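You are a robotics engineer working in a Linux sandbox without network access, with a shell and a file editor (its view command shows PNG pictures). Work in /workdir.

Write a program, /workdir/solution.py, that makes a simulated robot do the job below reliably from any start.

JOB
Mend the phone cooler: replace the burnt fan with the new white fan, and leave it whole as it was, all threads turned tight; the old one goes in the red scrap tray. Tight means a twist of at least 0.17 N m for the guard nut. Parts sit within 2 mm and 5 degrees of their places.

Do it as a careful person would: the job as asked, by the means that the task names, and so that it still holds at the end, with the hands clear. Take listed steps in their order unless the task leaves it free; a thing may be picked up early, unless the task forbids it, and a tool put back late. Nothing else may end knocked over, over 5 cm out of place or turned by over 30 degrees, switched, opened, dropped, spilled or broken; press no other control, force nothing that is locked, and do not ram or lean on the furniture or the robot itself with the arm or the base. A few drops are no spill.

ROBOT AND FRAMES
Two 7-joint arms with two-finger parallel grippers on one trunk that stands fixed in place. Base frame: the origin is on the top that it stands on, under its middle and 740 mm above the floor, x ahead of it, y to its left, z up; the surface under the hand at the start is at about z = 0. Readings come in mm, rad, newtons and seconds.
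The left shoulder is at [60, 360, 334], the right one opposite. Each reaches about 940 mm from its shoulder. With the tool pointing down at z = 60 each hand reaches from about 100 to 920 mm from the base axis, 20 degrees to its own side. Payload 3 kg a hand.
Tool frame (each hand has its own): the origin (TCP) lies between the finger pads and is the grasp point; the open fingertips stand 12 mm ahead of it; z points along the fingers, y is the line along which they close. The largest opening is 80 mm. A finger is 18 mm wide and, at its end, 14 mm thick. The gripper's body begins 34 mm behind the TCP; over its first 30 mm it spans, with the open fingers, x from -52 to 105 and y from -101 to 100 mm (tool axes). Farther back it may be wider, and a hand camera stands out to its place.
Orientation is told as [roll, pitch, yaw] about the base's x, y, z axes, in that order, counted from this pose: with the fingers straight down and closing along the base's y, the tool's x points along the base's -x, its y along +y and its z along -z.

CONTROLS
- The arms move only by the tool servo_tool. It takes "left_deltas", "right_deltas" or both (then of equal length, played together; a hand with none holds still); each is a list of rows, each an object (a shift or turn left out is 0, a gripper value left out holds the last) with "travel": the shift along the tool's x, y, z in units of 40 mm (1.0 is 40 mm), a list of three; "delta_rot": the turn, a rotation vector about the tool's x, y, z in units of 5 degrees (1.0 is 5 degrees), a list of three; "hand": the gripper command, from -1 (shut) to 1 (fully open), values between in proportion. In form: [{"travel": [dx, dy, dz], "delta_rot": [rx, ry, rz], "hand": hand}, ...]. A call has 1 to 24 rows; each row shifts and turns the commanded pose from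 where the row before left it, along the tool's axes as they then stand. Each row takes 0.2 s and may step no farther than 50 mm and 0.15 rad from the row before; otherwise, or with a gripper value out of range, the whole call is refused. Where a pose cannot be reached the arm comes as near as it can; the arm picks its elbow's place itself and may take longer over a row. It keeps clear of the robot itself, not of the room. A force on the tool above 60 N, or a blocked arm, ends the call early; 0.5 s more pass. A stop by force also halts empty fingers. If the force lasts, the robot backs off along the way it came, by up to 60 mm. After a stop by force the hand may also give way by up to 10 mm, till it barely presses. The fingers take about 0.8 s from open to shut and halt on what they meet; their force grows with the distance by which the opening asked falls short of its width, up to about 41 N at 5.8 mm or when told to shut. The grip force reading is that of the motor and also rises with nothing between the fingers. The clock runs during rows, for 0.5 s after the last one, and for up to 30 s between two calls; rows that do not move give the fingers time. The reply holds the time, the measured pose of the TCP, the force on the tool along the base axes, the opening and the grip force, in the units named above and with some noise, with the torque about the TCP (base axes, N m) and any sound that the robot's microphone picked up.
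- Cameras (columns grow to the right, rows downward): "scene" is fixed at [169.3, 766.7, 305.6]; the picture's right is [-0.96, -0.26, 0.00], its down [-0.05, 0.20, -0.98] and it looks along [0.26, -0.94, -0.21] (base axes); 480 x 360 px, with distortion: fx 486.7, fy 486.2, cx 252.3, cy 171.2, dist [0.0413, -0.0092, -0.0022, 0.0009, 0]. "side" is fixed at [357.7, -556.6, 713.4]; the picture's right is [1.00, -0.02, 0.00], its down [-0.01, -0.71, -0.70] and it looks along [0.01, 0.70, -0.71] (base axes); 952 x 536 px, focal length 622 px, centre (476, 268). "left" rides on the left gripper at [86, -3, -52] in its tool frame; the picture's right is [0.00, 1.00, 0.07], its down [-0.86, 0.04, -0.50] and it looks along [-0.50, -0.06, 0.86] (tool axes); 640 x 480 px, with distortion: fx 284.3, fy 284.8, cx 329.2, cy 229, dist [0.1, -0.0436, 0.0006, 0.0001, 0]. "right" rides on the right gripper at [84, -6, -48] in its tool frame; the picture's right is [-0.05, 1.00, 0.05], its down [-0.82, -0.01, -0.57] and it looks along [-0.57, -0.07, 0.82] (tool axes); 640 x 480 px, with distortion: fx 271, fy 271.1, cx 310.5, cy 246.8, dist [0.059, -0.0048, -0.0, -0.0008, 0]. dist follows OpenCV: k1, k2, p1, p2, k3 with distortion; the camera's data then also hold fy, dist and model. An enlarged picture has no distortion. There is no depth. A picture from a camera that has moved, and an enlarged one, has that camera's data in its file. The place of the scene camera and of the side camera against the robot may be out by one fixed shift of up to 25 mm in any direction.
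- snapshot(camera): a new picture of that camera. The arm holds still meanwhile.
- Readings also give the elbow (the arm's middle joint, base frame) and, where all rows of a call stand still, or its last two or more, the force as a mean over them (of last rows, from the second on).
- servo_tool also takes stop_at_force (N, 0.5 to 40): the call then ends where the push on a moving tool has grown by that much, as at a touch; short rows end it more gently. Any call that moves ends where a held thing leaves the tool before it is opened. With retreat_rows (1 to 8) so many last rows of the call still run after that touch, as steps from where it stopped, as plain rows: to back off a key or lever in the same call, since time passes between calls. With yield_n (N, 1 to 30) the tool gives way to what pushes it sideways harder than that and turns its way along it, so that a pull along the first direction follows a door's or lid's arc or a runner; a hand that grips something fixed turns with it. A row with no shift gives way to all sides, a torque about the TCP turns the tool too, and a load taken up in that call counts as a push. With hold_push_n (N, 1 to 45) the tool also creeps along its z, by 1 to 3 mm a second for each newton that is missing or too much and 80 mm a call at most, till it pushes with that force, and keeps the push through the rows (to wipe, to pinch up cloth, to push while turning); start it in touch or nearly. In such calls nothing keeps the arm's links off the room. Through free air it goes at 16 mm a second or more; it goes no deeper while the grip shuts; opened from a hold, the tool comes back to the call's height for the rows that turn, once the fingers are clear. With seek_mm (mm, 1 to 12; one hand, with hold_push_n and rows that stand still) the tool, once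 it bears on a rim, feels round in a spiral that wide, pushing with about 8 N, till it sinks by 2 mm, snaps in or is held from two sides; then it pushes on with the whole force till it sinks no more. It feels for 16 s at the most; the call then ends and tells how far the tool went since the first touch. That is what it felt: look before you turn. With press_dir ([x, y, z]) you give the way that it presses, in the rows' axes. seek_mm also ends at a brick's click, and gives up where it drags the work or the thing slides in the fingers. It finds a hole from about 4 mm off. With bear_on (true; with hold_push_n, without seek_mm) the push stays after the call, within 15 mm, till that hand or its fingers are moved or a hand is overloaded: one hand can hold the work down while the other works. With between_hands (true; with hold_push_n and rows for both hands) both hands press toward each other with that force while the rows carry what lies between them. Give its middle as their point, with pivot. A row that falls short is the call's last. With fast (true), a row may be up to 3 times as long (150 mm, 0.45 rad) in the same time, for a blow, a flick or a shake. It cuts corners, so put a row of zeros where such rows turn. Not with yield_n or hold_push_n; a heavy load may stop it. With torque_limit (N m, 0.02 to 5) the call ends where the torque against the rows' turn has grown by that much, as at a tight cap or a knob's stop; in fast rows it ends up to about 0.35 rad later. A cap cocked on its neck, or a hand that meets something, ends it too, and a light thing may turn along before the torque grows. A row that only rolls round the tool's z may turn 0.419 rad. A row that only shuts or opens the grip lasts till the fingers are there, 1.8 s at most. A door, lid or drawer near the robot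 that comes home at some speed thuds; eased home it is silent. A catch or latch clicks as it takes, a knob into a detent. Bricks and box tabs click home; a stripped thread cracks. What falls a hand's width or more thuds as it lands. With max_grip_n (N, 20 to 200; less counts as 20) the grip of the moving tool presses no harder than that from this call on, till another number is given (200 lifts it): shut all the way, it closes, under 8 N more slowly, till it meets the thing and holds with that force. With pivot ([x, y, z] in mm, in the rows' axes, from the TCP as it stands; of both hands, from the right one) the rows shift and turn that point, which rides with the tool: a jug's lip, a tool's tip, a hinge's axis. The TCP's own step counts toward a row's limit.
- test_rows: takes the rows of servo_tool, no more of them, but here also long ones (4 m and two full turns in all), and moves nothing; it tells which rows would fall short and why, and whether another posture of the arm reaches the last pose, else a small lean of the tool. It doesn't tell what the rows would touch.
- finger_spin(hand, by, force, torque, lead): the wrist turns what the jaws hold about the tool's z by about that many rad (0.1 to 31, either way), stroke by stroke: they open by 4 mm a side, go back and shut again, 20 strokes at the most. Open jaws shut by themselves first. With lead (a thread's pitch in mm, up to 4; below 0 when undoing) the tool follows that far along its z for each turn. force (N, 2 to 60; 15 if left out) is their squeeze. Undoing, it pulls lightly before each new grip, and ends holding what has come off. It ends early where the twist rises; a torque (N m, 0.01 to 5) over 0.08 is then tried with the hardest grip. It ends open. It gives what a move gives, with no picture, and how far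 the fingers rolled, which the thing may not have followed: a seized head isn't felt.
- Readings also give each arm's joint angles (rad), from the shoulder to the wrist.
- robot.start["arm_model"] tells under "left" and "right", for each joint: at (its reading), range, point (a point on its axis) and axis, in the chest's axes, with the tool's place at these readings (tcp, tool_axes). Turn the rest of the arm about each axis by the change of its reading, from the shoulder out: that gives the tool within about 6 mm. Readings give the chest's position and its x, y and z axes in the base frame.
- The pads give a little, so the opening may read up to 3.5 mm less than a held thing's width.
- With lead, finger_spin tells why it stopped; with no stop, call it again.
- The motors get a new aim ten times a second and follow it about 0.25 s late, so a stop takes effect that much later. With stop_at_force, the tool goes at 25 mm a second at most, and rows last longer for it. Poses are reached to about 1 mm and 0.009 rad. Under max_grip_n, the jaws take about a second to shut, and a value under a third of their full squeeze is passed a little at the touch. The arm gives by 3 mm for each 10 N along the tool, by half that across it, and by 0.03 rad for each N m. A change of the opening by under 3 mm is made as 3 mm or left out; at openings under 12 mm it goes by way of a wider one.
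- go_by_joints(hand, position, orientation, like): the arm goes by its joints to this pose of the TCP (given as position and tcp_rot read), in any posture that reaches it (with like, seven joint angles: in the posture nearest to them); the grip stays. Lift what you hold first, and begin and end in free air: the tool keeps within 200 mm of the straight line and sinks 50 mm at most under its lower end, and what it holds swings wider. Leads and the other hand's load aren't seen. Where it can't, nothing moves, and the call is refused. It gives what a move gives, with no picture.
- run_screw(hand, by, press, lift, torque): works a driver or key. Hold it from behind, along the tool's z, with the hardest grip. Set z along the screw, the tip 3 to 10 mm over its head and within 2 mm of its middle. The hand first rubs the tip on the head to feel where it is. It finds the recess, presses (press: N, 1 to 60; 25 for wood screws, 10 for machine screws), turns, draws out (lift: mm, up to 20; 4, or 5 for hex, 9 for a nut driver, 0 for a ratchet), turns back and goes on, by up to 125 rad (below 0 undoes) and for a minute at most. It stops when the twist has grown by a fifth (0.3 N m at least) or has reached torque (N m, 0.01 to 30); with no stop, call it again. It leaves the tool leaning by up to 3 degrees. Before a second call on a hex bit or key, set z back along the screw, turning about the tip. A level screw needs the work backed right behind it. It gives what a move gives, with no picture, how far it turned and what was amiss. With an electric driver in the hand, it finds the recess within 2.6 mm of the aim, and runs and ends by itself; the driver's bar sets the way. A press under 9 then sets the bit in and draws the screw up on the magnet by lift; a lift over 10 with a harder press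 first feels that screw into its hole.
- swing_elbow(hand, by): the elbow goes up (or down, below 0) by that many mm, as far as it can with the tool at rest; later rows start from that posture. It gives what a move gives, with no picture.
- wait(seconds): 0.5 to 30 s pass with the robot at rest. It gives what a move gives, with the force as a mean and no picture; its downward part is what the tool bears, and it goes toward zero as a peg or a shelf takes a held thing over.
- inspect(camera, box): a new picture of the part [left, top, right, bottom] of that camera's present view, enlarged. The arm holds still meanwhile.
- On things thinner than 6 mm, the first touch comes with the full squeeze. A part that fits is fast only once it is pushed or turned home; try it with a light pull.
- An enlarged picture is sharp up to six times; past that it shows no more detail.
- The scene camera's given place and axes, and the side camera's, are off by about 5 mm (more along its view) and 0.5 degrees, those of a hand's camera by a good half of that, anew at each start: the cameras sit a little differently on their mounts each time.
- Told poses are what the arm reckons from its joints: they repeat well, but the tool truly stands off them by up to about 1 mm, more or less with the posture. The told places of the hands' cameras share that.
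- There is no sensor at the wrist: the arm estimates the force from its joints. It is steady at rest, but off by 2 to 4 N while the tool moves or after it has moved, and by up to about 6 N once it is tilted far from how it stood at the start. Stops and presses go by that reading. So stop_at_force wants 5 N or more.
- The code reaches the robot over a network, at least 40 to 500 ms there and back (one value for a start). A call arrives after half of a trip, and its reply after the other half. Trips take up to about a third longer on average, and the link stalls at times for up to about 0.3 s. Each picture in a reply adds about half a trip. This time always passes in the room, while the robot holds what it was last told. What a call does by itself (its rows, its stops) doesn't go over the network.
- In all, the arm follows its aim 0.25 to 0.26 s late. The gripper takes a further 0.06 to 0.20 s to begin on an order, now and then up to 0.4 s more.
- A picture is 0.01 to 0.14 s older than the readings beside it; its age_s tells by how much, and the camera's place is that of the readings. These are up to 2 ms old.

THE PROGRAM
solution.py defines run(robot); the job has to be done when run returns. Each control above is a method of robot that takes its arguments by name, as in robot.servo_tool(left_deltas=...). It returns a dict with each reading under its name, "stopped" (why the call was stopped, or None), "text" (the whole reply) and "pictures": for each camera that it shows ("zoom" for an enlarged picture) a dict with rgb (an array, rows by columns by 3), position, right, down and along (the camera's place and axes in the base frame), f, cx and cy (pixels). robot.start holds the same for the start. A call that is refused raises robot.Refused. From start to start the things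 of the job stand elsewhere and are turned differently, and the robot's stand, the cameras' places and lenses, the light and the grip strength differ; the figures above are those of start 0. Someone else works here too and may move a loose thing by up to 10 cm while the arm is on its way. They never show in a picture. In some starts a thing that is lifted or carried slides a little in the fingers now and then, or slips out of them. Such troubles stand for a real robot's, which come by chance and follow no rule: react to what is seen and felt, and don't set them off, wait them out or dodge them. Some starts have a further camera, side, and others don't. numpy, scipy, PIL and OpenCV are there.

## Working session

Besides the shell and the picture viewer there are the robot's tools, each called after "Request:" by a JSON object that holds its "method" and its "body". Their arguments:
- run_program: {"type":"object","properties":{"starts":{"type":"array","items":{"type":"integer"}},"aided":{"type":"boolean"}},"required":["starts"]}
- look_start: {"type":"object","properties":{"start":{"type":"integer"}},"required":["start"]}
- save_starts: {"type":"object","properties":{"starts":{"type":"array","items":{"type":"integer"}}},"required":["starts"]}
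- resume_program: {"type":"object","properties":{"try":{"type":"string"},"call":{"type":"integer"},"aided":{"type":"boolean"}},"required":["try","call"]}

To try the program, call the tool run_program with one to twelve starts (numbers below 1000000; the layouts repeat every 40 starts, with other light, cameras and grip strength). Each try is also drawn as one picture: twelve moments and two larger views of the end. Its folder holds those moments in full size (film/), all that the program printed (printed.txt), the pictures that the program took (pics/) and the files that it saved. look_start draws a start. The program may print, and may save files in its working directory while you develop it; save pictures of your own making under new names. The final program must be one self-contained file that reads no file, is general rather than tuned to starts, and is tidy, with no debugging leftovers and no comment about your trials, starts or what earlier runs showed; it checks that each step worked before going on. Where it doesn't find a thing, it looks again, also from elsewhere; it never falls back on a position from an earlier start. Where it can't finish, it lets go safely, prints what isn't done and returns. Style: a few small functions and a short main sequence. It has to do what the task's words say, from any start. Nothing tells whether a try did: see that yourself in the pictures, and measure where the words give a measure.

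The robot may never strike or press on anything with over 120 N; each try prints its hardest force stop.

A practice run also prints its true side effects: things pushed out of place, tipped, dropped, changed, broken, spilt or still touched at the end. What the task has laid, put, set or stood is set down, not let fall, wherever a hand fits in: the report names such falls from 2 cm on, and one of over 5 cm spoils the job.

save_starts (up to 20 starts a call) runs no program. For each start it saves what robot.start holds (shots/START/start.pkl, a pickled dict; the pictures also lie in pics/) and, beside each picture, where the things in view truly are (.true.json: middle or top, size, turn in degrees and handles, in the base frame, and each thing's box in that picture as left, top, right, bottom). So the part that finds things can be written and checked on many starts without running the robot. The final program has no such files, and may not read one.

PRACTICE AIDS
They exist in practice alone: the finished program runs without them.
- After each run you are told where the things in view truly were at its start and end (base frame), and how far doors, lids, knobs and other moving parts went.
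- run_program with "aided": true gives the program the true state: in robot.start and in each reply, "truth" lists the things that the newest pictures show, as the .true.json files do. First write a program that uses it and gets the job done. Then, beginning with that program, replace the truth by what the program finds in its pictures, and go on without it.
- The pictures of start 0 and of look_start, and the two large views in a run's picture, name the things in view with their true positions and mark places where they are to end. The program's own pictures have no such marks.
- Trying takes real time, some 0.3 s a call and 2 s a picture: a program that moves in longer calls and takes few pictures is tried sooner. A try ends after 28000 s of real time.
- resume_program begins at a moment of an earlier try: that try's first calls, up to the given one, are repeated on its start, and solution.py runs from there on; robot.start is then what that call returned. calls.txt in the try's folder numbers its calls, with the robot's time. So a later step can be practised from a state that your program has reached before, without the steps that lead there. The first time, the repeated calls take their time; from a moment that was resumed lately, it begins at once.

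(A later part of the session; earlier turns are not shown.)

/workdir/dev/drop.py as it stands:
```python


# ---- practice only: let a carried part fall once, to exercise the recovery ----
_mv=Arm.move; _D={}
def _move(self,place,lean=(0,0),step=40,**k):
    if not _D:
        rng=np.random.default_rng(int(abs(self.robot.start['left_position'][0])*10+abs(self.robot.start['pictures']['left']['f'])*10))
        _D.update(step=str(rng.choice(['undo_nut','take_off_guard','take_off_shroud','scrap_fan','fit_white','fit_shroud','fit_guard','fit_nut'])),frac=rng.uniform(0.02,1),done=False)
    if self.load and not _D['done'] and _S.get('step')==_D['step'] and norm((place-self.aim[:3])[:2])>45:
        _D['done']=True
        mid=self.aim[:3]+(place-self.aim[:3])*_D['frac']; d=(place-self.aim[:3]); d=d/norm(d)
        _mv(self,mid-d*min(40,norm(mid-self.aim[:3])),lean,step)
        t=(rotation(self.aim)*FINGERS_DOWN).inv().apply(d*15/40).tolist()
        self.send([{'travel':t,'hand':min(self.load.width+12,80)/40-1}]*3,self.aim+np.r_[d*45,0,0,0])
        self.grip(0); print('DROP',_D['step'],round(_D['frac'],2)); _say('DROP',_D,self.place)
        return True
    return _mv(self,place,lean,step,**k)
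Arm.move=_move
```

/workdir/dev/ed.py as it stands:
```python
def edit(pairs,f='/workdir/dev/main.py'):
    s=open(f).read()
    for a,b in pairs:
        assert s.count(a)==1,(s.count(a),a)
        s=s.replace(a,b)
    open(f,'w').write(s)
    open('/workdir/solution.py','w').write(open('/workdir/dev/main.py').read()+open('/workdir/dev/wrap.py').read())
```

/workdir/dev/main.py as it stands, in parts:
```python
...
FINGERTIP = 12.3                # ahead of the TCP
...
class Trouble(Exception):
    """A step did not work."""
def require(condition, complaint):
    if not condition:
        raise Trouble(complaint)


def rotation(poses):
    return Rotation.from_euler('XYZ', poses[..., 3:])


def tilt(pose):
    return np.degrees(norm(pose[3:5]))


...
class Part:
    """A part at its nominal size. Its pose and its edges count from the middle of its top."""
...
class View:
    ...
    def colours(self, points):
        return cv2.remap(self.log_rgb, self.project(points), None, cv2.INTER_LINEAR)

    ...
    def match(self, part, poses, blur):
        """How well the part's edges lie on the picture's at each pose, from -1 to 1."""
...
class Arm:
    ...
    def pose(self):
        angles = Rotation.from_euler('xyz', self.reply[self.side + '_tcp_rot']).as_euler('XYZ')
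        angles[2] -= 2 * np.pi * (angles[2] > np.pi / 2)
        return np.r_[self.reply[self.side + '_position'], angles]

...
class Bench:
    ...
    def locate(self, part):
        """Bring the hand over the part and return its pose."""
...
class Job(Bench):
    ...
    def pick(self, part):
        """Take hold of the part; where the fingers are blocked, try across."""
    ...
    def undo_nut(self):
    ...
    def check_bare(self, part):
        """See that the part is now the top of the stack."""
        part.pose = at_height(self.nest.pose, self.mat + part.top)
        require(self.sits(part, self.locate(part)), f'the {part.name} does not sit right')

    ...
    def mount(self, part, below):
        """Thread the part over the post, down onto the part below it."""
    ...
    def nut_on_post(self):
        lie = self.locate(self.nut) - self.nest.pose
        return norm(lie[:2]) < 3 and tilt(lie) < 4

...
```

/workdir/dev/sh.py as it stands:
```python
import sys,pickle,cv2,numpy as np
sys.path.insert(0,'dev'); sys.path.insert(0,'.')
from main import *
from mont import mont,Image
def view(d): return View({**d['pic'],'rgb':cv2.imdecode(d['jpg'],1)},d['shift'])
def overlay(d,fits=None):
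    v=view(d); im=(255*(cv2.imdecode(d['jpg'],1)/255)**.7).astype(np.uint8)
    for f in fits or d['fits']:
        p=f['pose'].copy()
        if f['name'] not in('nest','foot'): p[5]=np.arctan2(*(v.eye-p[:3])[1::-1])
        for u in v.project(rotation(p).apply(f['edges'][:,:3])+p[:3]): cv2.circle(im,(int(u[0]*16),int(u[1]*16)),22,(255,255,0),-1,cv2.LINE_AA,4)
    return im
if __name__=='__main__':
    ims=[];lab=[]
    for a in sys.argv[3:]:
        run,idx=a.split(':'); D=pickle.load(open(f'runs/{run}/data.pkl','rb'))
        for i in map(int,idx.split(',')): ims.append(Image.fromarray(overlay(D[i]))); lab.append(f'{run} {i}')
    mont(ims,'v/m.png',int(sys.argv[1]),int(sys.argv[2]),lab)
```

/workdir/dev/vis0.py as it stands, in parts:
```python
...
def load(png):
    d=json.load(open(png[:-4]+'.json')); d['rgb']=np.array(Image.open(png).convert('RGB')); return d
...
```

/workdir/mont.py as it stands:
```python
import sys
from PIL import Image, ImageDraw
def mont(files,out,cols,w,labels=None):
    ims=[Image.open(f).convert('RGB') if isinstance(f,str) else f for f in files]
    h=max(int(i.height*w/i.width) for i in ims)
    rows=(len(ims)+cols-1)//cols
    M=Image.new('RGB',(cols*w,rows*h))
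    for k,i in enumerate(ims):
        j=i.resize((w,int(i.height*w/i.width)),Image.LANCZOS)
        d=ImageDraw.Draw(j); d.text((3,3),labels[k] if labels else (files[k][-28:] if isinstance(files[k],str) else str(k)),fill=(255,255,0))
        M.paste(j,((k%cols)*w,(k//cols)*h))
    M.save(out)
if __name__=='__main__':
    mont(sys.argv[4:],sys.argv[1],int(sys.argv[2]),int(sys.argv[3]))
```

```bash
cd /workdir && for s in 43 44 48 50; do ./lg 043_start$s "STEP take_off_guard" 10 150; done; python dev/sh.py 3 500 043_start43:35 043_start48:35 043_start47:33 2>&1 | tail -1
```

```text
STEP take_off_guard t 189.7
 [34] guard [327.7 0.1 45.4] [0.1 0.2 0. ] sc 0.58 rel [ 0.3 0. -45.9] err [-0.3 0.1 -0.6] tt0
 [35] guard [327.7 0.1 45.4] [-0.1 0.2 0. ] sc 0.56 rel [ 0.3 0. -45.9] err [-0.3 0.1 -0.6] tt0
 [36] guard [327.8 0.1 45.4] [-0. 0.2 0. ] sc 0.58 rel [ 0.4 -0. -45.9] err [-0.2 0.1 -0.6] tt0
 t201.5 [327.5 0.4 51.7] yaw 0 off [-0.3 0.3 -0. ] op 58.6 
 [37] guard [226.4 -72.6 69.3] [ 0.9 -18.2 0. ] sc 0.30 rel [ 0.2 -0.3 -5.1] err [ -1.6 -0.6 -10.7] tt24
 t213.8 [225.9 -71.6 22.2] yaw 0 off [0.1 0.1 7.8] op 58.6 F8 row 5 FORCE 
 [38] guard [226.7 -71.1 15.7] [0.1 0.2 0. ] sc 0.58 rel [ 0.8 0. -75.7] err [-0.3 -0.1 -0.3] tt0
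 [39] shroud [326.1 -6. 42.2] [ 3.1 -12.4 0. ] sc 0.19 rel [ -1.5 -6.3 -49.9] err [ -7.9 7. -22.8] tt28
 [41] shroud [332.1 -15.7 47.7] [16. -2.5 0. ] sc 0.21 rel [ 32. -75.7 -282.1] err [ -1.9 -2.7 -17.3] tt28
STEP take_off_guard t 193.6
 [36] guard [338. -2. 36.5] [0.1 0.2 0. ] sc 0.61 rel [ 0.4 0.1 -50.7] err [ 0. 1. -0.5] tt0
 [37] guard [338. -2. 36.4] [0.2 0.1 0. ] sc 0.59 rel [ 0.4 0.1 -50.9] err [ 0. 1. -0.6] tt0
 [38] guard [338.1 -2. 36.4] [0.1 0.1 0. ] sc 0.61 rel [ 0.5 0.1 -50.9] err [ 0.1 1. -0.6] tt0
 t204.6 [338.4 -2.2 43.7] yaw -0 off [ 0.2 -0.3 0.3] op 51.8 
 [39] guard [ 289.4 -116.8 57.2] [ 0.7 -0.1 0. ] sc 0.50 rel [-0.2 0.3 -7.4] err [ 0.4 0.2 -0.8] tt1
 t211.1 [ 290.8 -116.5 62.5] yaw 0 off [ 0.6 1.8 45.4] op 51.8 F8 row 4 FORCE 
 [40] guard [234. 139.2 56.5] [-0. -1. 0.] sc 0.51 rel [-0.1 0. -7. ] err [-0. 0.2 -0.5] tt1
 t223.1 [234.1 139.2 17.3] yaw -0 off [-0. -0.7 0.6] op 51.8 F8 row 24 FORCE 
 [41] guard [234.1 138.1 10.1] [0.2 0.1 0. ] sc 0.61 rel [ 0. -0.7 -77.2] err [0.1 0.1 0.1] tt0
STEP take_off_guard t 234.6
 [40] guard [336.2 0.9 39.8] [ 0.1 -0. 0. ] sc 0.64 rel [ -0.2 -0.3 -47.1] err [ 0.2 -0.1 -0.2] tt0
 [41] guard [336.2 0.9 39.8] [ 0.1 -0. 0. ] sc 0.63 rel [ -0.2 -0.3 -47.1] err [ 0.2 -0.1 -0.2] tt0
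 [42] guard [336.2 1. 39.9] [ 0.1 -0. 0. ] sc 0.63 rel [ -0.2 -0.2 -47. ] err [ 0.2 -0. -0.1] tt0
 t246.8 [336.2 0.6 46.1] yaw -0 off [ 0. -0.3 -0.2] op 57.4 
 [43] guard [236.2 -74.2 62.1] [ 0.2 -1. 0. ] sc 0.55 rel [ 0.1 -0.3 -6.6] err [ 0.2 -0.2 -0.9] tt1
 t259.5 [236.3 -75. 17. ] yaw -0 off [ 0.4 -1.3 6.3] op 57.4 F8 row 5 FORCE 
 [44] guard [235.5 -73.7 10.6] [-0. 0.1 0. ] sc 0.63 rel [ -1.2 1.9 -75.9] err [ 0.5 -0.7 0.6] tt0
 [45] shroud [323.2 -8.2 38.5] [8.7 0.4 0. ] sc 0.21 rel [-12.1 -9.3 -48. ] err [ 4.2 3.8 -23.5] tt28
 [47] shroud [324.7 -23.3 1.7] [ 2.8 -13.1 0. ] sc 0.29 rel [ 24.5 -83.2 -328. ] err [ 5.7 -11.3 -60.3] tt28
STEP take_off_guard t 257.2
 [42] guard [339.9 165.3 47.9] [-0. -0.1 0. ] sc 0.61 rel [ 0.5 -0.3 -45.9] err [-0.1 -0.7 -0.1] tt0
 [43] guard [339.9 165.3 47.9] [-0. -0.1 0. ] sc 0.61 rel [ 0.5 -0.3 -45.9] err [-0.1 -0.7 -0.1] tt0
 [44] guard [339.9 165.3 47.9] [-0. -0.2 0. ] sc 0.62 rel [ 0.5 -0.3 -45.9] err [-0.1 -0.7 -0.1] tt0
 t271.6 [340.2 165.4 54. ] yaw -0 off [ 0.3 0.1 -0. ] op 59.7 
 [45] guard [246. 83.1 72.4] [ 0.4 -2.8 0. ] sc 0.42 rel [-0.4 -0. -6.1] err [ 0. -0.9 -1.6] tt3
 t279.5 [247.9 83.4 76. ] yaw 0 off [ 1.5 1.3 45. ] op 59.7 F8 row 4 FORCE 
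 [46] guard [384.3 41. 70.4] [-0. 2.5 0. ] sc 0.49 rel [-0.4 0.1 -6.7] err [ 0.3 -0. -1.6] tt2
 t287.0 [385.3 41.2 75.8] yaw -0 off [-1.1 -0.7 46. ] op 59.7 F8 row 4 FORCE 
 [47] guard [268. -14. 72.7] [ 0.4 -2.7 0. ] sc 0.43 rel [-0.4 -0.3 -6.6] err [ 0. -1. -1.3] tt3
```

View /workdir/runs/043_start44/film.png

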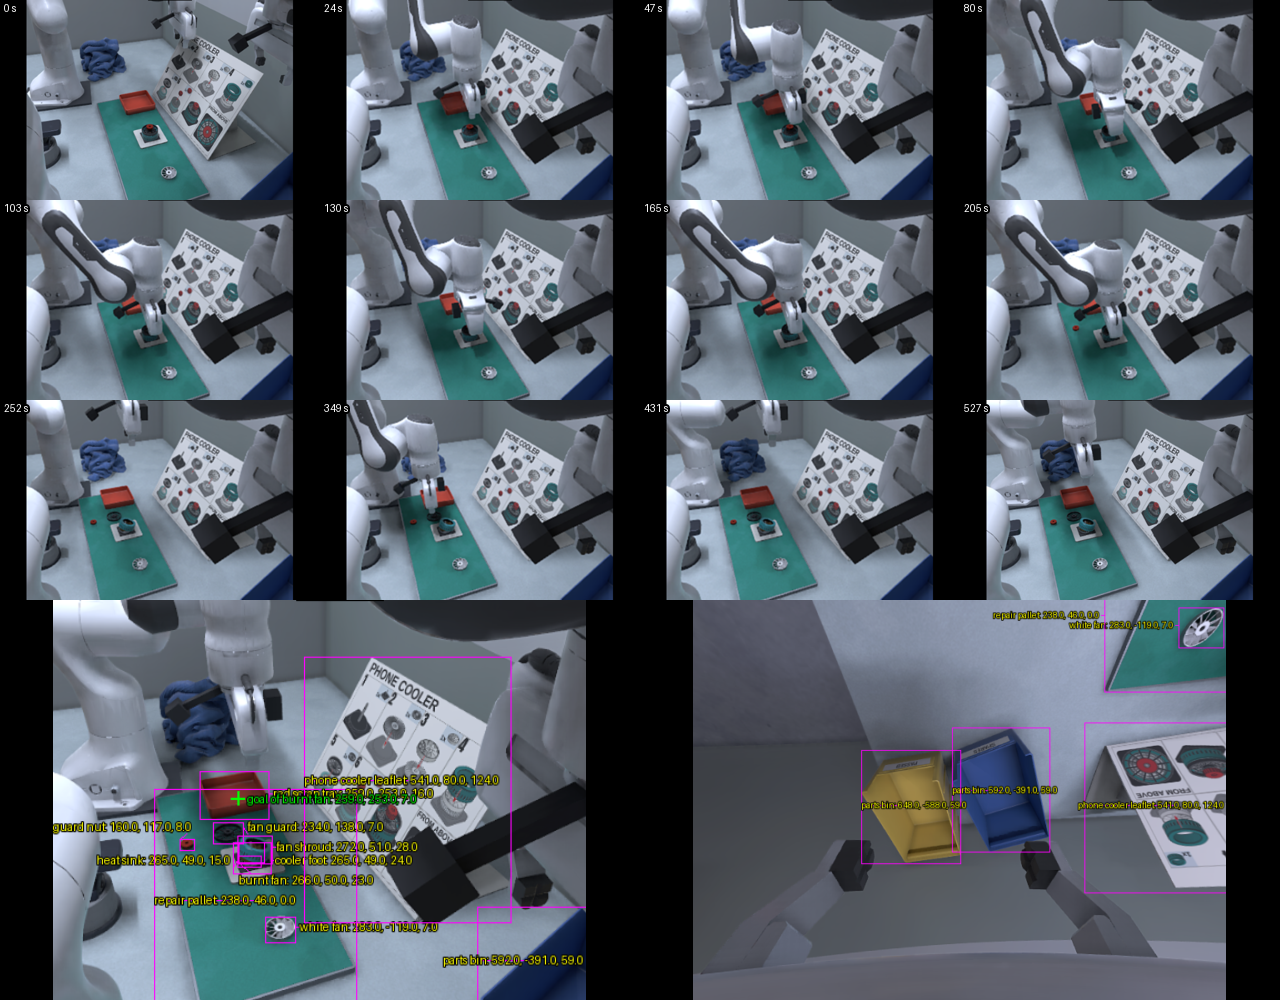

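```bash
cd /workdir && cat > dev/vent.py <<'E'
import sys,glob,pickle,os
sys.path.insert(0,'dev')
from sh import *
rows=[]
for f in sorted(glob.glob('runs/0[2-4]*/data.pkl')):
    if int(f[5:8])<28: continue
    try: D=pickle.load(open(f,'rb'))
    except Exception: continue
    for i,d in enumerate(D):
        for q in d['fits']:
            if d.get('hand') is None: continue
            rel=q['pose'][:3]-d['hand'][:3]
            if q['name'] in('cover','guard') and rel[2]>-14 and np.hypot(*rel[:2])<10 and q['score']>.24:
                u=q['width']/58; v=view(d); out=[]; p=q['pose'].copy()
                p[5]=np.arctan2(*(v.eye-p[:3])[1::-1]); a=np.radians(np.arange(-45,45))
                for z in (-21,-22,-23,-24):
                    ring=p[:3]+rotation(p).apply(u*np.c_[29*np.cos(a),29*np.sin(a),0*a+z])
                    out.append(v.colours(ring[None])[0])
                rows.append((f[5:-9],i,q['name'],rel[2],np.array(out)))
pickle.dump(rows,open('/tmp/vent.pkl','wb'))
E
python dev/vent.py; python - <<'E'
import pickle,numpy as np
np.set_printoptions(precision=3,suppress=True,linewidth=200)
R=pickle.load(open('/tmp/vent.pkl','rb'))
A=np.array([r[4] for r in R]); F=abs(np.fft.rfft(A,axis=2))/45
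print(len(R)); print(np.median(F[:,2,:14],0).T)
k=np.median(F[:,2,3:14,1],0).argmax()+3
S=np.linalg.norm(F[:,2,k],axis=1)
for j in np.argsort(S)[:45]: print(R[j][:3],round(R[j][3],1),round(S[j],3),end=' | ')
E
```

```text
118
[[7.844 0.121 0.082 0.024 0.025 0.031 0.026 0.052 0.035 0.019 0.02  0.012 0.012 0.013]
 [8.898 0.058 0.028 0.025 0.027 0.037 0.057 0.172 0.163 0.055 0.034 0.025 0.018 0.016]
 [8.959 0.058 0.03  0.025 0.028 0.039 0.058 0.171 0.163 0.056 0.036 0.026 0.019 0.017]]
('043_start52', 42, 'guard') -7.2 0.002 | ('037_start39', 37, 'cover') -7.1 0.005 | ('043_start52', 76, 'guard') -6.6 0.005 | ('028_start2', 45, 'cover') 5.8 0.007 | ('043_start43', 37, 'guard') -5.1 0.008 | ('043_start44', 40, 'guard') -7.0 0.012 | ('028_start1', 42, 'cover') 6.3 0.016 | ('043_start47', 39, 'guard') -6.4 0.018 | ('043_start47', 71, 'guard') -6.5 0.027 | ('043_start46', 82, 'guard') -6.9 0.051 | ('043_start45', 48, 'guard') -7.0 0.066 | ('037_start39', 38, 'guard') -7.4 0.167 | ('030_start13', 57, 'cover') 14.6 0.212 | ('040_start207', 35, 'cover') 3.9 0.214 | ('036_start23', 40, 'cover') 5.1 0.215 | ('040_start200', 45, 'cover') 4.3 0.218 | ('036_start25', 39, 'cover') 5.3 0.219 | ('040_start209', 62, 'cover') 5.9 0.219 | ('040_start205', 65, 'cover') 5.5 0.22 | ('036_start19', 34, 'cover') 4.6 0.222 | ('036_start25', 57, 'cover') 5.8 0.222 | ('028_start14', 35, 'cover') 3.3 0.224 | ('040_start209', 44, 'cover') 5.8 0.225 | ('030_start18', 37, 'cover') 15.6 0.226 | ('030_start2', 45, 'cover') 14.9 0.228 | ('036_start35', 49, 'cover') 5.0 0.228 | ('040_start201', 61, 'cover') 5.8 0.229 | ('036_start26', 58, 'cover') 3.9 0.23 | ('040_start206', 45, 'cover') 2.6 0.231 | ('030_start1', 59, 'cover') 15.6 0.231 | ('034_start2', 64, 'cover') 5.6 0.231 | ('037_start28', 39, 'cover')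 3.9 0.232 | ('036_start18', 37, 'cover') 6.1 0.232 | ('030_start36', 54, 'cover') 15.4 0.232 | ('036_start18', 55, 'cover') 6.9 0.233 | ('030_start5', 71, 'cover') 15.2 0.233 | ('030_start13', 56, 'cover') 14.8 0.233 | ('036_start20', 35, 'cover') 3.8 0.234 | ('030_start16', 36, 'cover') 14.9 0.234 | ('030_start13', 60, 'cover') 14.9 0.235 | ('036_start24', 36, 'cover') 4.7 0.236 | ('037_start29', 38, 'cover') 5.5 0.236 | ('037_start38', 35, 'cover') 5.0 0.236 | ('030_start14', 52, 'cover') 12.7 0.236 | ('036_start19', 52, 'cover') 3.6 0.237 | 
```

```bash
cd /workdir && python dev/sh.py 3 500 043_start44:39,40 043_start50:45 043_start48:43 043_start43:37 037_start39:38
```

```text
(no output)
```

View /workdir/v/m.png

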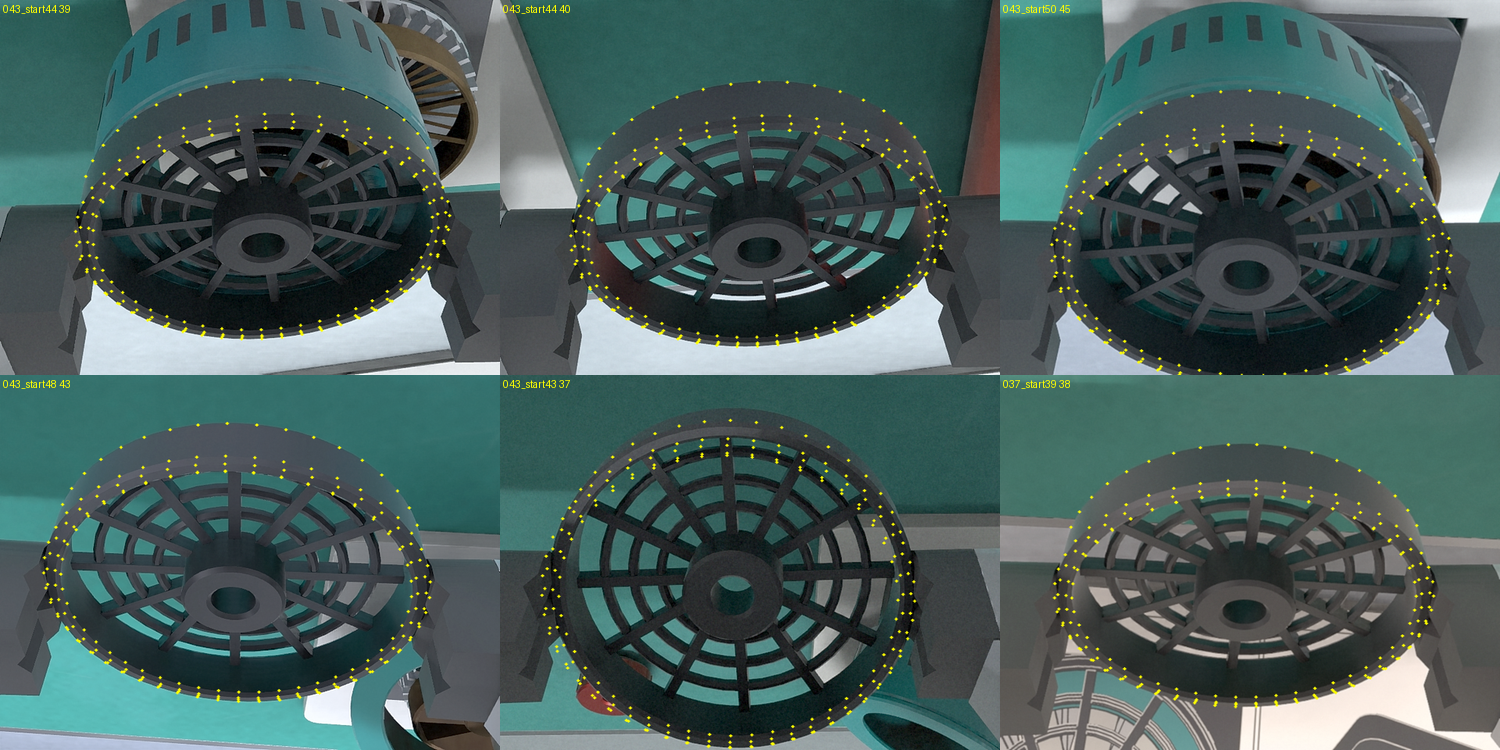

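```bash
cd /workdir && cp dev/main.py dev/main_sep.py && cp dev/main_v040.py dev/main.py && python dev/e11.py && cat > dev/e12.py <<'E'
from ed import edit
edit([
('''The cooler is a stack on the threaded post of a square foot: heat sink, fan, cover (shroud and
guard, kept together) and nut. A square nest on the green mat keeps the foot from turning. The
left hand does the work and finds each part by fitting its edges to the hand camera's picture.
''','''The cooler is a stack on the threaded post of a square foot: heat sink, fan, shroud, guard and
nut. Shroud and guard are handled as one cover unless they come apart. A square nest on the green
mat keeps the foot from turning. The left hand does the work, and finds each part by fitting its
edges to the hand camera's picture.
'''),
('''        self.hem = Part('lower edge of the cover', hem, 58, 31, 37)
''',''),
('self.camera.view.match(self.hem, held[None], 2) < 0.3:','self.camera.view.vent_contrast(self.cover, held) < 0.1:'),
('''        return (colours[..., 0] - colours[..., 2] > 0.2).mean(1)
''','''        return (colours[..., 0] - colours[..., 2] > 0.2).mean(1)

    def vent_contrast(self, cover, pose):
        """How plainly the shroud's ring of 30 vents shows on the near side of the cover."""
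        toward = self.eye - pose[:3]
        angles = np.arctan2(toward[1], toward[0]) + np.radians(np.arange(-48, 48))
        ring = np.c_[np.cos(angles), np.sin(angles), 0 * angles - 0.8] * cover.width / 2
        colours = self.colours(pose[None, None, :3] + rotation(pose).apply(ring))[0]
        return norm(np.exp(30j * angles) @ colours) * 2 / len(angles)
'''),
('''        """Take the held part to above the place, clear of the post."""
        lowest = max(self.arm.hold[2] + self.arm.load.height, FINGERTIP)
''','''        """Take the held part to above the place, clear of the post even if the shroud clings."""
        load = self.cover if self.arm.load is self.guard else self.arm.load
        lowest = max(self.arm.hold[2] + load.height, FINGERTIP)
'''),
])
E
python dev/e12.py; cat > dev/vent.py <<'E'
import sys,glob,pickle,os
sys.path.insert(0,'dev')
from sh import *
rows=[]
for f in sorted(glob.glob('runs/0[2-4]*/data.pkl')):
    if int(f[5:8])<28: continue
    try: D=pickle.load(open(f,'rb'))
    except Exception: continue
    for i,d in enumerate(D):
        for q in d['fits']:
            if d.get('hand') is None: continue
            rel=q['pose'][:3]-d['hand'][:3]
            if q['name'] in('cover',) and rel[2]>-14 and np.hypot(*rel[:2])<10 and q['score']>.24:
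                rows.append((round(view(d).vent_contrast(Part('c',[0],q['width'],0,0),q['pose']),3),f[5:-9],i))
rows.sort(); print(len(rows),rows[:10],rows[-1])
E
python dev/vent.py; awk 'length>100' dev/main.py; ./lg 043_start46 "STEP fit_shroud" 48 150
```

```text
88 [(np.float64(0.004), '028_start2', 45), (np.float64(0.006), '037_start39', 37), (np.float64(0.016), '028_start1', 42), (np.float64(0.279), '030_start13', 57), (np.float64(0.289), '030_start13', 56), (np.float64(0.326), '030_start13', 60), (np.float64(0.327), '030_start2', 45), (np.float64(0.333), '040_start203', 35), (np.float64(0.334), '034_start2', 64), (np.float64(0.336), '030_start16', 36)] (np.float64(0.456), '040_start204', 62)
STEP fit_shroud t 331.7
 [56] shroud [237.8 92. 26.7] [0.1 0.1 0. ] sc 0.58 rel [ 0.4 0.4 -62.9] err [-0.2 0. 0.7] tt0
 t342.6 [237.8 91.9 25.4] yaw 0 off [-0. -0.1 -0.5] op 52.1 
 t348.5 [324.5 33.1 73. ] yaw 0 off [ 0.3 -0.4 0.1] op 0.0 
DROP {'step': 'fit_shroud', 'frac': 0.6461973985531463, 'done': True} [324.5 33.1 73. ]
 TROUBLE the arm was stopped: None
 t349.6 [324.5 33.1 73. ] yaw 0 off [ 0.2 -0.4 0.1] op 0.0 
 [57] shroud [247.7 96.1 18.4] [ 2.6 11.5 0. ] sc 0.07 rel [ 9.5 3.6 -72. ] err [-44.3 37.1 -14.6] tt7
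 [59] shroud [292.4 60.9 29.8] [-5.8 -2.9 0. ] sc 0.60 rel [ -8.4 0.8 -300.9] err [ 0.4 1.9 -3.2] tt7
 [60] shroud [292.2 59.9 29.6] [-6. -2.2 0. ] sc 0.60 rel [ 0.6 0.1 -60.6] err [ 0.2 0.9 -3.4] tt7
 t376.6 [292.2 59.8 28.8] yaw -0 off [-0.1 -0. -0.1] op 52.1 
 [61] white fan [324.8 6. 29.1] [-0. -0.1 0. ] sc 0.45 rel [-40.2 -0.2 -43.2] err [ 0.8 -0. 0.1] tt0
 [62] shroud [325. 6.1 73.4] [ 0.2 -0.3 0. ] sc 0.47 rel [-0.3 0.1 0.6] err [-0. 0.1 0.4] tt0
 t390.3 [325.3 5.2 31.3] yaw 0 off [ 0.2 -0.6 6.1] op 52.1 F8 row 23 FORCE 
 [63] shroud [325.2 5.4 32.2] [0. 0. 0.] sc 0.57 rel [ 0.1 -0.6 -57.8] err [ 0.2 -0.6 0.2] tt0
 t400.9 [326. 5.1 44.3] yaw 0 off [ 0.8 -0.3 11.8] op 40.3 F22 row 14 FORCE 
 [64] shroud [325.6 5.3 32.2] [-0. 0. 0.] sc 0.57 rel [ 0.5 -0. -57.4] err [0.6 0.3 0.2] tt0
 -> True mat 5.0 u 0.925 shift [ 2.9 1.3 -2.9] {'sinkh': ([325, 6, 17.0], -87, 0), 'shroudf': ([325, 5, 21.0], -34, 0), 'guardf': ([245, -84, 9.0], -8
STEP fit_guard t 402.9
 [65] guard [245.6 -84.5 12.7] [-0. -0.1 0. ] sc 0.61 rel [ -0.4 -0.6 -76.7] err [ 0.6 -0.5 0.7] tt0
 t413.1 [245.6 -84.9 19.8] yaw 0 off [-0. -0.4 0.2] op 52.1 
 [66] shroud [325.2 5.3 32.1] [-0. 0.3 0. ] sc 0.51 rel [-40. -0.5 -34.4] err [0.2 0.3 0.1] tt0
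 [67] guard [324.9 5.5 59.2] [ 0. -0. 0.] sc 0.52 rel [-0.1 0.3 -7.3] err [-0.1 -0.5 0.2] tt0
 t424.9 [326.1 5.1 53. ] yaw 0 off [ 0.8 0. 12.4] op 52.1 F8 row 9 FORCE 
 t430.3 [323.9 7.1 46.3] yaw 0 off [-1.5 2. -6.7] op 52.1 {'hold_push_n': 8, 'seek_mm': 3} row 2 it sank and bears again, or is held from two sides ['
 [68] guard [324. 7.2 39.4] [-0. -0.2 0. ] sc 0.60 rel [ 0.4 -0.3 -49.9] err [-0. 0.2 0.4] tt0
 t441.3 [324.9 6.5 51.5] yaw 0 off [ 0.9 -0.7 11.8] op 38.9 F22 row 15 FORCE 
 [69] guard [324.1 7.4 39.3] [ 0.1 -0.1 0. ] sc 0.60 rel [ 0.1 0.3 -50.6] err [ 0.1 -0.6 0.3] tt0
 TROUBLE the guard is off centre
 [70] guard [324.1 7.4 39.4] [-0. -0.1 0. ] sc 0.59 rel [ 0.1 0.3 -50.5] err [ 0.1 -0.6 0.4] tt0
 t454.7 [324.3 7.4 46.1] yaw 0 off [ 0.1 0. -0.2] op 52.1 
 [71] shroud [324.5 7.3 32.1] [-0.1 0.2 0. ] sc 0.55 rel [-41.3 2.2 -34.7] err [ 0.5 -0.7 0.1] tt0
 [72] guard [324.7 7.6 59.8] [ 0.1 -0.1 0. ] sc 0.51 rel [-0.3 0.1 -6.8] err [-0.3 -0.4 -0.2] tt0
 t465.0 [324.4 7.3 52.6] yaw 0 off [-0.4 0.1 12.6] op 52.1 F8 row 10 FORCE 
 t471.4 [326.3 5.2 46.1] yaw 0 off [ 1.6 -2. -6.5] op 52.1 {'hold_push_n': 8, 'seek_mm': 3} row 2 it sank and bears again, or is held from two sides [
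 [73] guard [326.2 5.4 39.4] [ 0.1 -0.1 0. ] sc 0.61 rel [ -0.2 -0.1 -50.4] err [0.2 0.4 0.4] tt0
 t481.4 [327.1 4.8 51.6] yaw 0 off [ 0.9 -0.6 11.9] op 38.9 F22 row 14 FORCE 
 [74] guard [325.8 5.6 39.3] [ 0. -0.1 0. ] sc 0.61 rel [ -1. 0.2 -49.8] err [ 0.8 -0.4 0.3] tt0
 TROUBLE the guard is off centre
 [75] guard [325.9 5.6 39.3] [-0. -0.2 0. ] sc 0.60 rel [ -0.9 0.2 -50.7] err [ 0.9 -0.4 0.3] tt0
 t494.5 [326.2 5.5 46.4] yaw 0 off [ 0.3 -0.1 0.2] op 52.1 
 [76] shroud [325.7 5.3 31.8] [0.2 0.2 0. ] sc 0.49 rel [-38.4 -2. -34.8] err [-0.3 -0.7 -0.2] tt0
 [77] guard [325.5 5.3 59.5] [ 0.1 -0.1 0. ] sc 0.50 rel [-0.6 0.2 -7. ] err [0.5 0.3 0.5] tt0
 t504.5 [326.4 4.7 52.8] yaw 0 off [ 0.1 -0.4 12.6] op 52.1 F8 row 10 FORCE 
 t509.7 [324.6 6.7 46.2] yaw -0 off [-1.7 1.7 -6.6] op 52.1 {'hold_push_n': 8, 'seek_mm': 3} row 2 it sank and bears again, or is held from two sides 
 [78] guard [324. 6.6 39.4] [-0. -0.1 0. ] sc 0.60 rel [ -0. 0.2 -50.5] err [-0. -0.4 0.4] tt0
 t520.0 [324.3 5.9 51.5] yaw -0 off [ 0.3 -0.7 11.8] op 39.9 F22 row 15 FORCE 
 [79] guard [324.1 6.7 39.4] [ 0. -0.1 0. ] sc 0.61 rel [ 0.2 -0.1 -50.6] err [ 0.1 -0.3 0.4] tt0
```

```bash
cd /workdir && ./lg 043_start46 "STEP fit_nut" 22 150; ./lg 043_start46 "STEP take_off_guard" 16 130;  ./lg 043_start46 "STEP fit_white" 14 130
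```

```text
STEP fit_nut t 598.8
 [90] nut [ 304.2 -116.7 16.8] [-0. -0.4 0. ] sc 0.62 rel [ -2.2 -2.7 -72. ] err [ 0.2 -0.7 0.8] tt0
 [91] nut [ 304.3 -116.5 16.7] [ 0.3 -0.6 0. ] sc 0.63 rel [ 0. -0. -72.5] err [ 0.3 -0.5 0.7] tt0
 t611.5 [ 305.1 -117.3 20.7] yaw 0 off [ 0.7 -0.8 0.3] op 21.1 
 [92] guard [323.9 5.5 39.1] [-0.1 -0.2 0. ] sc 0.61 rel [-39.7 -0. -29. ] err [-0.1 -0.5 0.1] tt0
 [93] nut [322.7 5.3 64.4] [0.4 0. 0. ] sc 0.53 rel [-1.5 -0.1 -4.1] err [-0.3 -0.7 0.4] tt0
 t622.4 [324.8 5.7 59.1] yaw 0 off [-0.6 0.1 10.6] op 21.1 F8 row 6 FORCE 
 [94] nut [323.8 5.8 55. ] [ 0.4 -0.3 0. ] sc 0.68 rel [ -0. 0.2 -35.1] err [-0.2 -0.2 -0. ] tt0
 TROUBLE the nut is not square on the post
 [95] nut [323.9 5.7 55.1] [ 0.1 -0.5 0. ] sc 0.67 rel [ 0.9 0.7 -35.2] err [-0.1 -0.3 0.1] tt0
 [96] nut [323.7 5.8 55.2] [ 0.2 -0.2 0. ] sc 0.68 rel [ 0.7 0.8 -35.1] err [-0.3 -0.2 0.2] tt0
 t638.7 [324.3 5.8 58.4] yaw 0 off [ 0.5 0.1 -0.4] op 21.1 
 [97] guard [316.6 1.6 42.8] [ 0.6 -11.5 0. ] sc 0.11 rel [-47.2 -4.5 -24.6] err [-46.4 -5.4 -5.2] tt0
 TROUBLE the cooler has moved
 t643.2 [363.8 6.1 67.4] yaw 0 off [-0.1 0.4 0.2] op 21.1 
 [98] nut [ 357. -111.7 63.9] [ 0. -0.1 0. ] sc 0.53 rel [-1. 0.2 -3.6] err [ 0. -0.7 0.9] tt0
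 t649.5 [ 359.8 -112. 58.7] yaw 0 off [ 0.8 0.2 39. ] op 21.1 F8 row 8 FORCE 
 [99] nut [231.2 89.4 62.9] [0.1 0.1 0. ] sc 0.54 rel [-1.1 0.2 -3.5] err [-0.8 -0.6 -0.1] tt0
 t657.7 [232.8 89.5 58.6] yaw 0 off [-0.3 -0.2 39.1] op 21.1 F8 row 6 FORCE 
 [100] nut [221.4 -10.2 63.1] [0.2 0.2 0. ] sc 0.54 rel [-0.9 0.3 -3. ] err [-0.6 -0.2 1.1] tt0
 t664.8 [222.8 -10.2 58.7] yaw 0 off [-0.1 0.1 39.6] op 21.1 F8 row 6 FORCE 
 [101] nut [ 269. -158.1 62.5] [0.2 0.1 0. ] sc 0.53 rel [-1.1 -0.1 -3.5] err [-1. -0.1 0.5] tt0
STEP take_off_guard t 179.2
 [31] guard [326.9 9.7 39.2] [-0. -0.1 0. ] sc 0.60 rel [ 0.1 0.2 -50.9] err [-0.1 -0.3 0.2] tt0
 [32] guard [326.9 9.6 39.3] [ 0. -0. 0.] sc 0.61 rel [ 0.1 0.1 -50.8] err [-0.1 -0.4 0.3] tt0
 [33] guard [326.9 9.6 39.3] [-0. -0.1 0. ] sc 0.61 rel [ 0.1 0. -50.8] err [-0.1 -0.4 0.3] tt0
 t191.4 [326.9 9.6 46.3] yaw 0 off [ 0. -0.1 0. ] op 52.1 
 [34] guard [244.1 -84.4 60.1] [ 0.8 -6.7 0. ] sc 0.51 rel [-0.5 0. -6.7] err [ 0.1 -0.4 -2.9] tt7
 t203.8 [245.7 -84.4 19.7] yaw -0 off [ 1.2 -0.4 6.6] op 52.1 F8 row 3 FORCE 
 [35] guard [245.6 -84.2 12.7] [ 0. -0.1 0. ] sc 0.61 rel [ 1. 0.3 -76.9] err [ 0.6 -0.2 0.7] tt0
 [36] shroud [323.8 5.8 32.2] [-0. 0.1 0. ] sc 0.61 rel [ -3.2 -3.6 -57.6] err [-0.2 -0.2 0.2] tt0
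 -> True mat 5.0 u 0.925 shift [ 2.9 1.3 -2.9] {'sinkh': ([325, 6, 17.0], -87, 0), 'shroudf': ([324, 6, 21.0], -33, 0), 'guardf': 
STEP take_off_shroud t 210.8
 [37] shroud [323.9 5.6 32.1] [0. 0.1 0. ] sc 0.59 rel [ -0. -0.1 -57.7] err [-0.1 -0.4 0.1] tt0
 [38] shroud [324. 5.6 32.1] [0. 0.2 0. ] sc 0.60 rel [ 0.1 -0.1 -57.7] err [-0. -0.4 0.1] tt0
 t222.6 [324.1 5.6 31.7] yaw 0 off [ 0.1 -0. 0.2] op 52.1 
 [39] shroud [237.5 92.4 73.4] [-0. 0.1 0. ] sc 0.44 rel [-0.4 0. 0.1] err [-0.5 -0.6 0.4] tt0
 t234.8 [237.9 91.7 25.9] yaw 0 off [-0.5 -0.3 -0.2] op 52.1 F8 row 24 FORCE 
STEP fit_white t 278.0
 [47] heat sink [324.6 6.3 20.7] [0. 0. 0.] sc 0.38 rel [ -3. -2.8 -69.7] err [-0.4 0.3 -0.3] tt0
 [49] white fan [ 345.1 -177.9 11.9] [-0. -0.2 0. ] sc 0.57 rel [ 45.1 -237.8 -318.2] err [ 1.1 0.1 -1.1] tt0
 [50] white fan [ 345.2 -178.3 13.1] [ 0.1 -0.3 0. ] sc 0.59 rel [ 7.3 -12.4 -76.8] err [ 1.2 -0.3 0.1] tt0
 [51] white fan [ 345. -178.1 13.2] [ 0.1 -0.1 0. ] sc 0.59 rel [ 0.2 -0.2 -76.9] err [ 1. -0.1 0.2] tt0
 t305.5 [ 345.1 -178.1 20. ] yaw 0 off [0.1 0. 0.3] op 41.9 
 [52] heat sink [324.6 6.3 20.7] [0. 0. 0.] sc 0.45 rel [-39.4 0.8 -46.3] err [-0.4 0.3 -0.3] tt0
 [53] white fan [323.4 6.1 60.5] [ 0. -0.1 0. ] sc 0.46 rel [-0.5 -0. -6.4] err [0.4 0.1 0.5] tt0
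 t319.0 [325.2 6.2 35.7] yaw 0 off [ 0.1 -0.1 6.2] op 41.9 F8 row 18 FORCE 
 [54] white fan [325. 6.1 28.7] [ 0.1 -0.4 0. ] sc 0.44 rel [ 0.2 -0. -61.3] err [ 1. 0.1 -0.3] tt0
 t329.8 [325.6 5.2 41.4] yaw 0 off [ 0.6 -0.9 12.4] op 29.0 F22 row 14 FORCE 
 [55] white fan [325.1 6. 28.7] [ 0.1 -0.4 0. ] sc 0.44 rel [ 0.1 0.4 -61. ] err [ 1.1 -0. -0.3] tt0
 -> True mat 5.0 u 0.925 shift [ 2.9 1.3 -2.9] {'sinkh': ([325, 6, 17.0], -87, 0), 'shroudf': ([238, 92, 16.0], -33, 0), 'guardf':
STEP fit_shroud t 331.7
```

```bash
cd /workdir && cat > dev/e13.py <<'E'
from ed import edit
edit([
('seek_mm=3','seek_mm=2'),
('''    def nut_on_post(self):
        lie = self.locate(self.nut) - self.nest.pose
        return norm(lie[:2]) < 3 and tilt(lie) < 4

    def fit_nut(self):
        if not self.nut_on_post():
            self.mount(self.nut, self.cover)
        require(self.nut_on_post(), 'the nut is not square on the post')
''','''    def nut_on_post(self):
        return norm((self.locate(self.nest) - self.locate(self.nut))[:2]) < 4

    def fit_nut(self):
        if not self.nut_on_post():
            self.mount(self.nut, self.cover)
            require(self.nut_on_post(), 'the nut is not on the post')
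        if tilt(self.nut.pose) > 4:
            self.undo_nut()
            raise Trouble('the nut was not square on the post')
'''),
('''        seat = self.nest.pose + [0, 0, self.foot.top - self.nest.top, 0, 0, 0]
''','''        seat = self.locate(self.nest) + [0, 0, self.foot.top - self.nest.top, 0, 0, 0]
'''),
('''            self.check_bare(below)
        self.pick(part)
''','''            self.check_bare(below)
        self.locate(self.nest)
        self.pick(part)
'''),
])
E
python dev/e13.py; sed -i "s/'take_off_guard','take_off_shroud','scrap_fan','fit_white','fit_shroud','fit_guard','fit_nut'/'remove_cover','scrap_fan','fit_fan','fit_cover','fit_nut'/" dev/drop.py
cat dev/main.py dev/wrap.py dev/drop.py > solution.py
```

```text
(no output)
```

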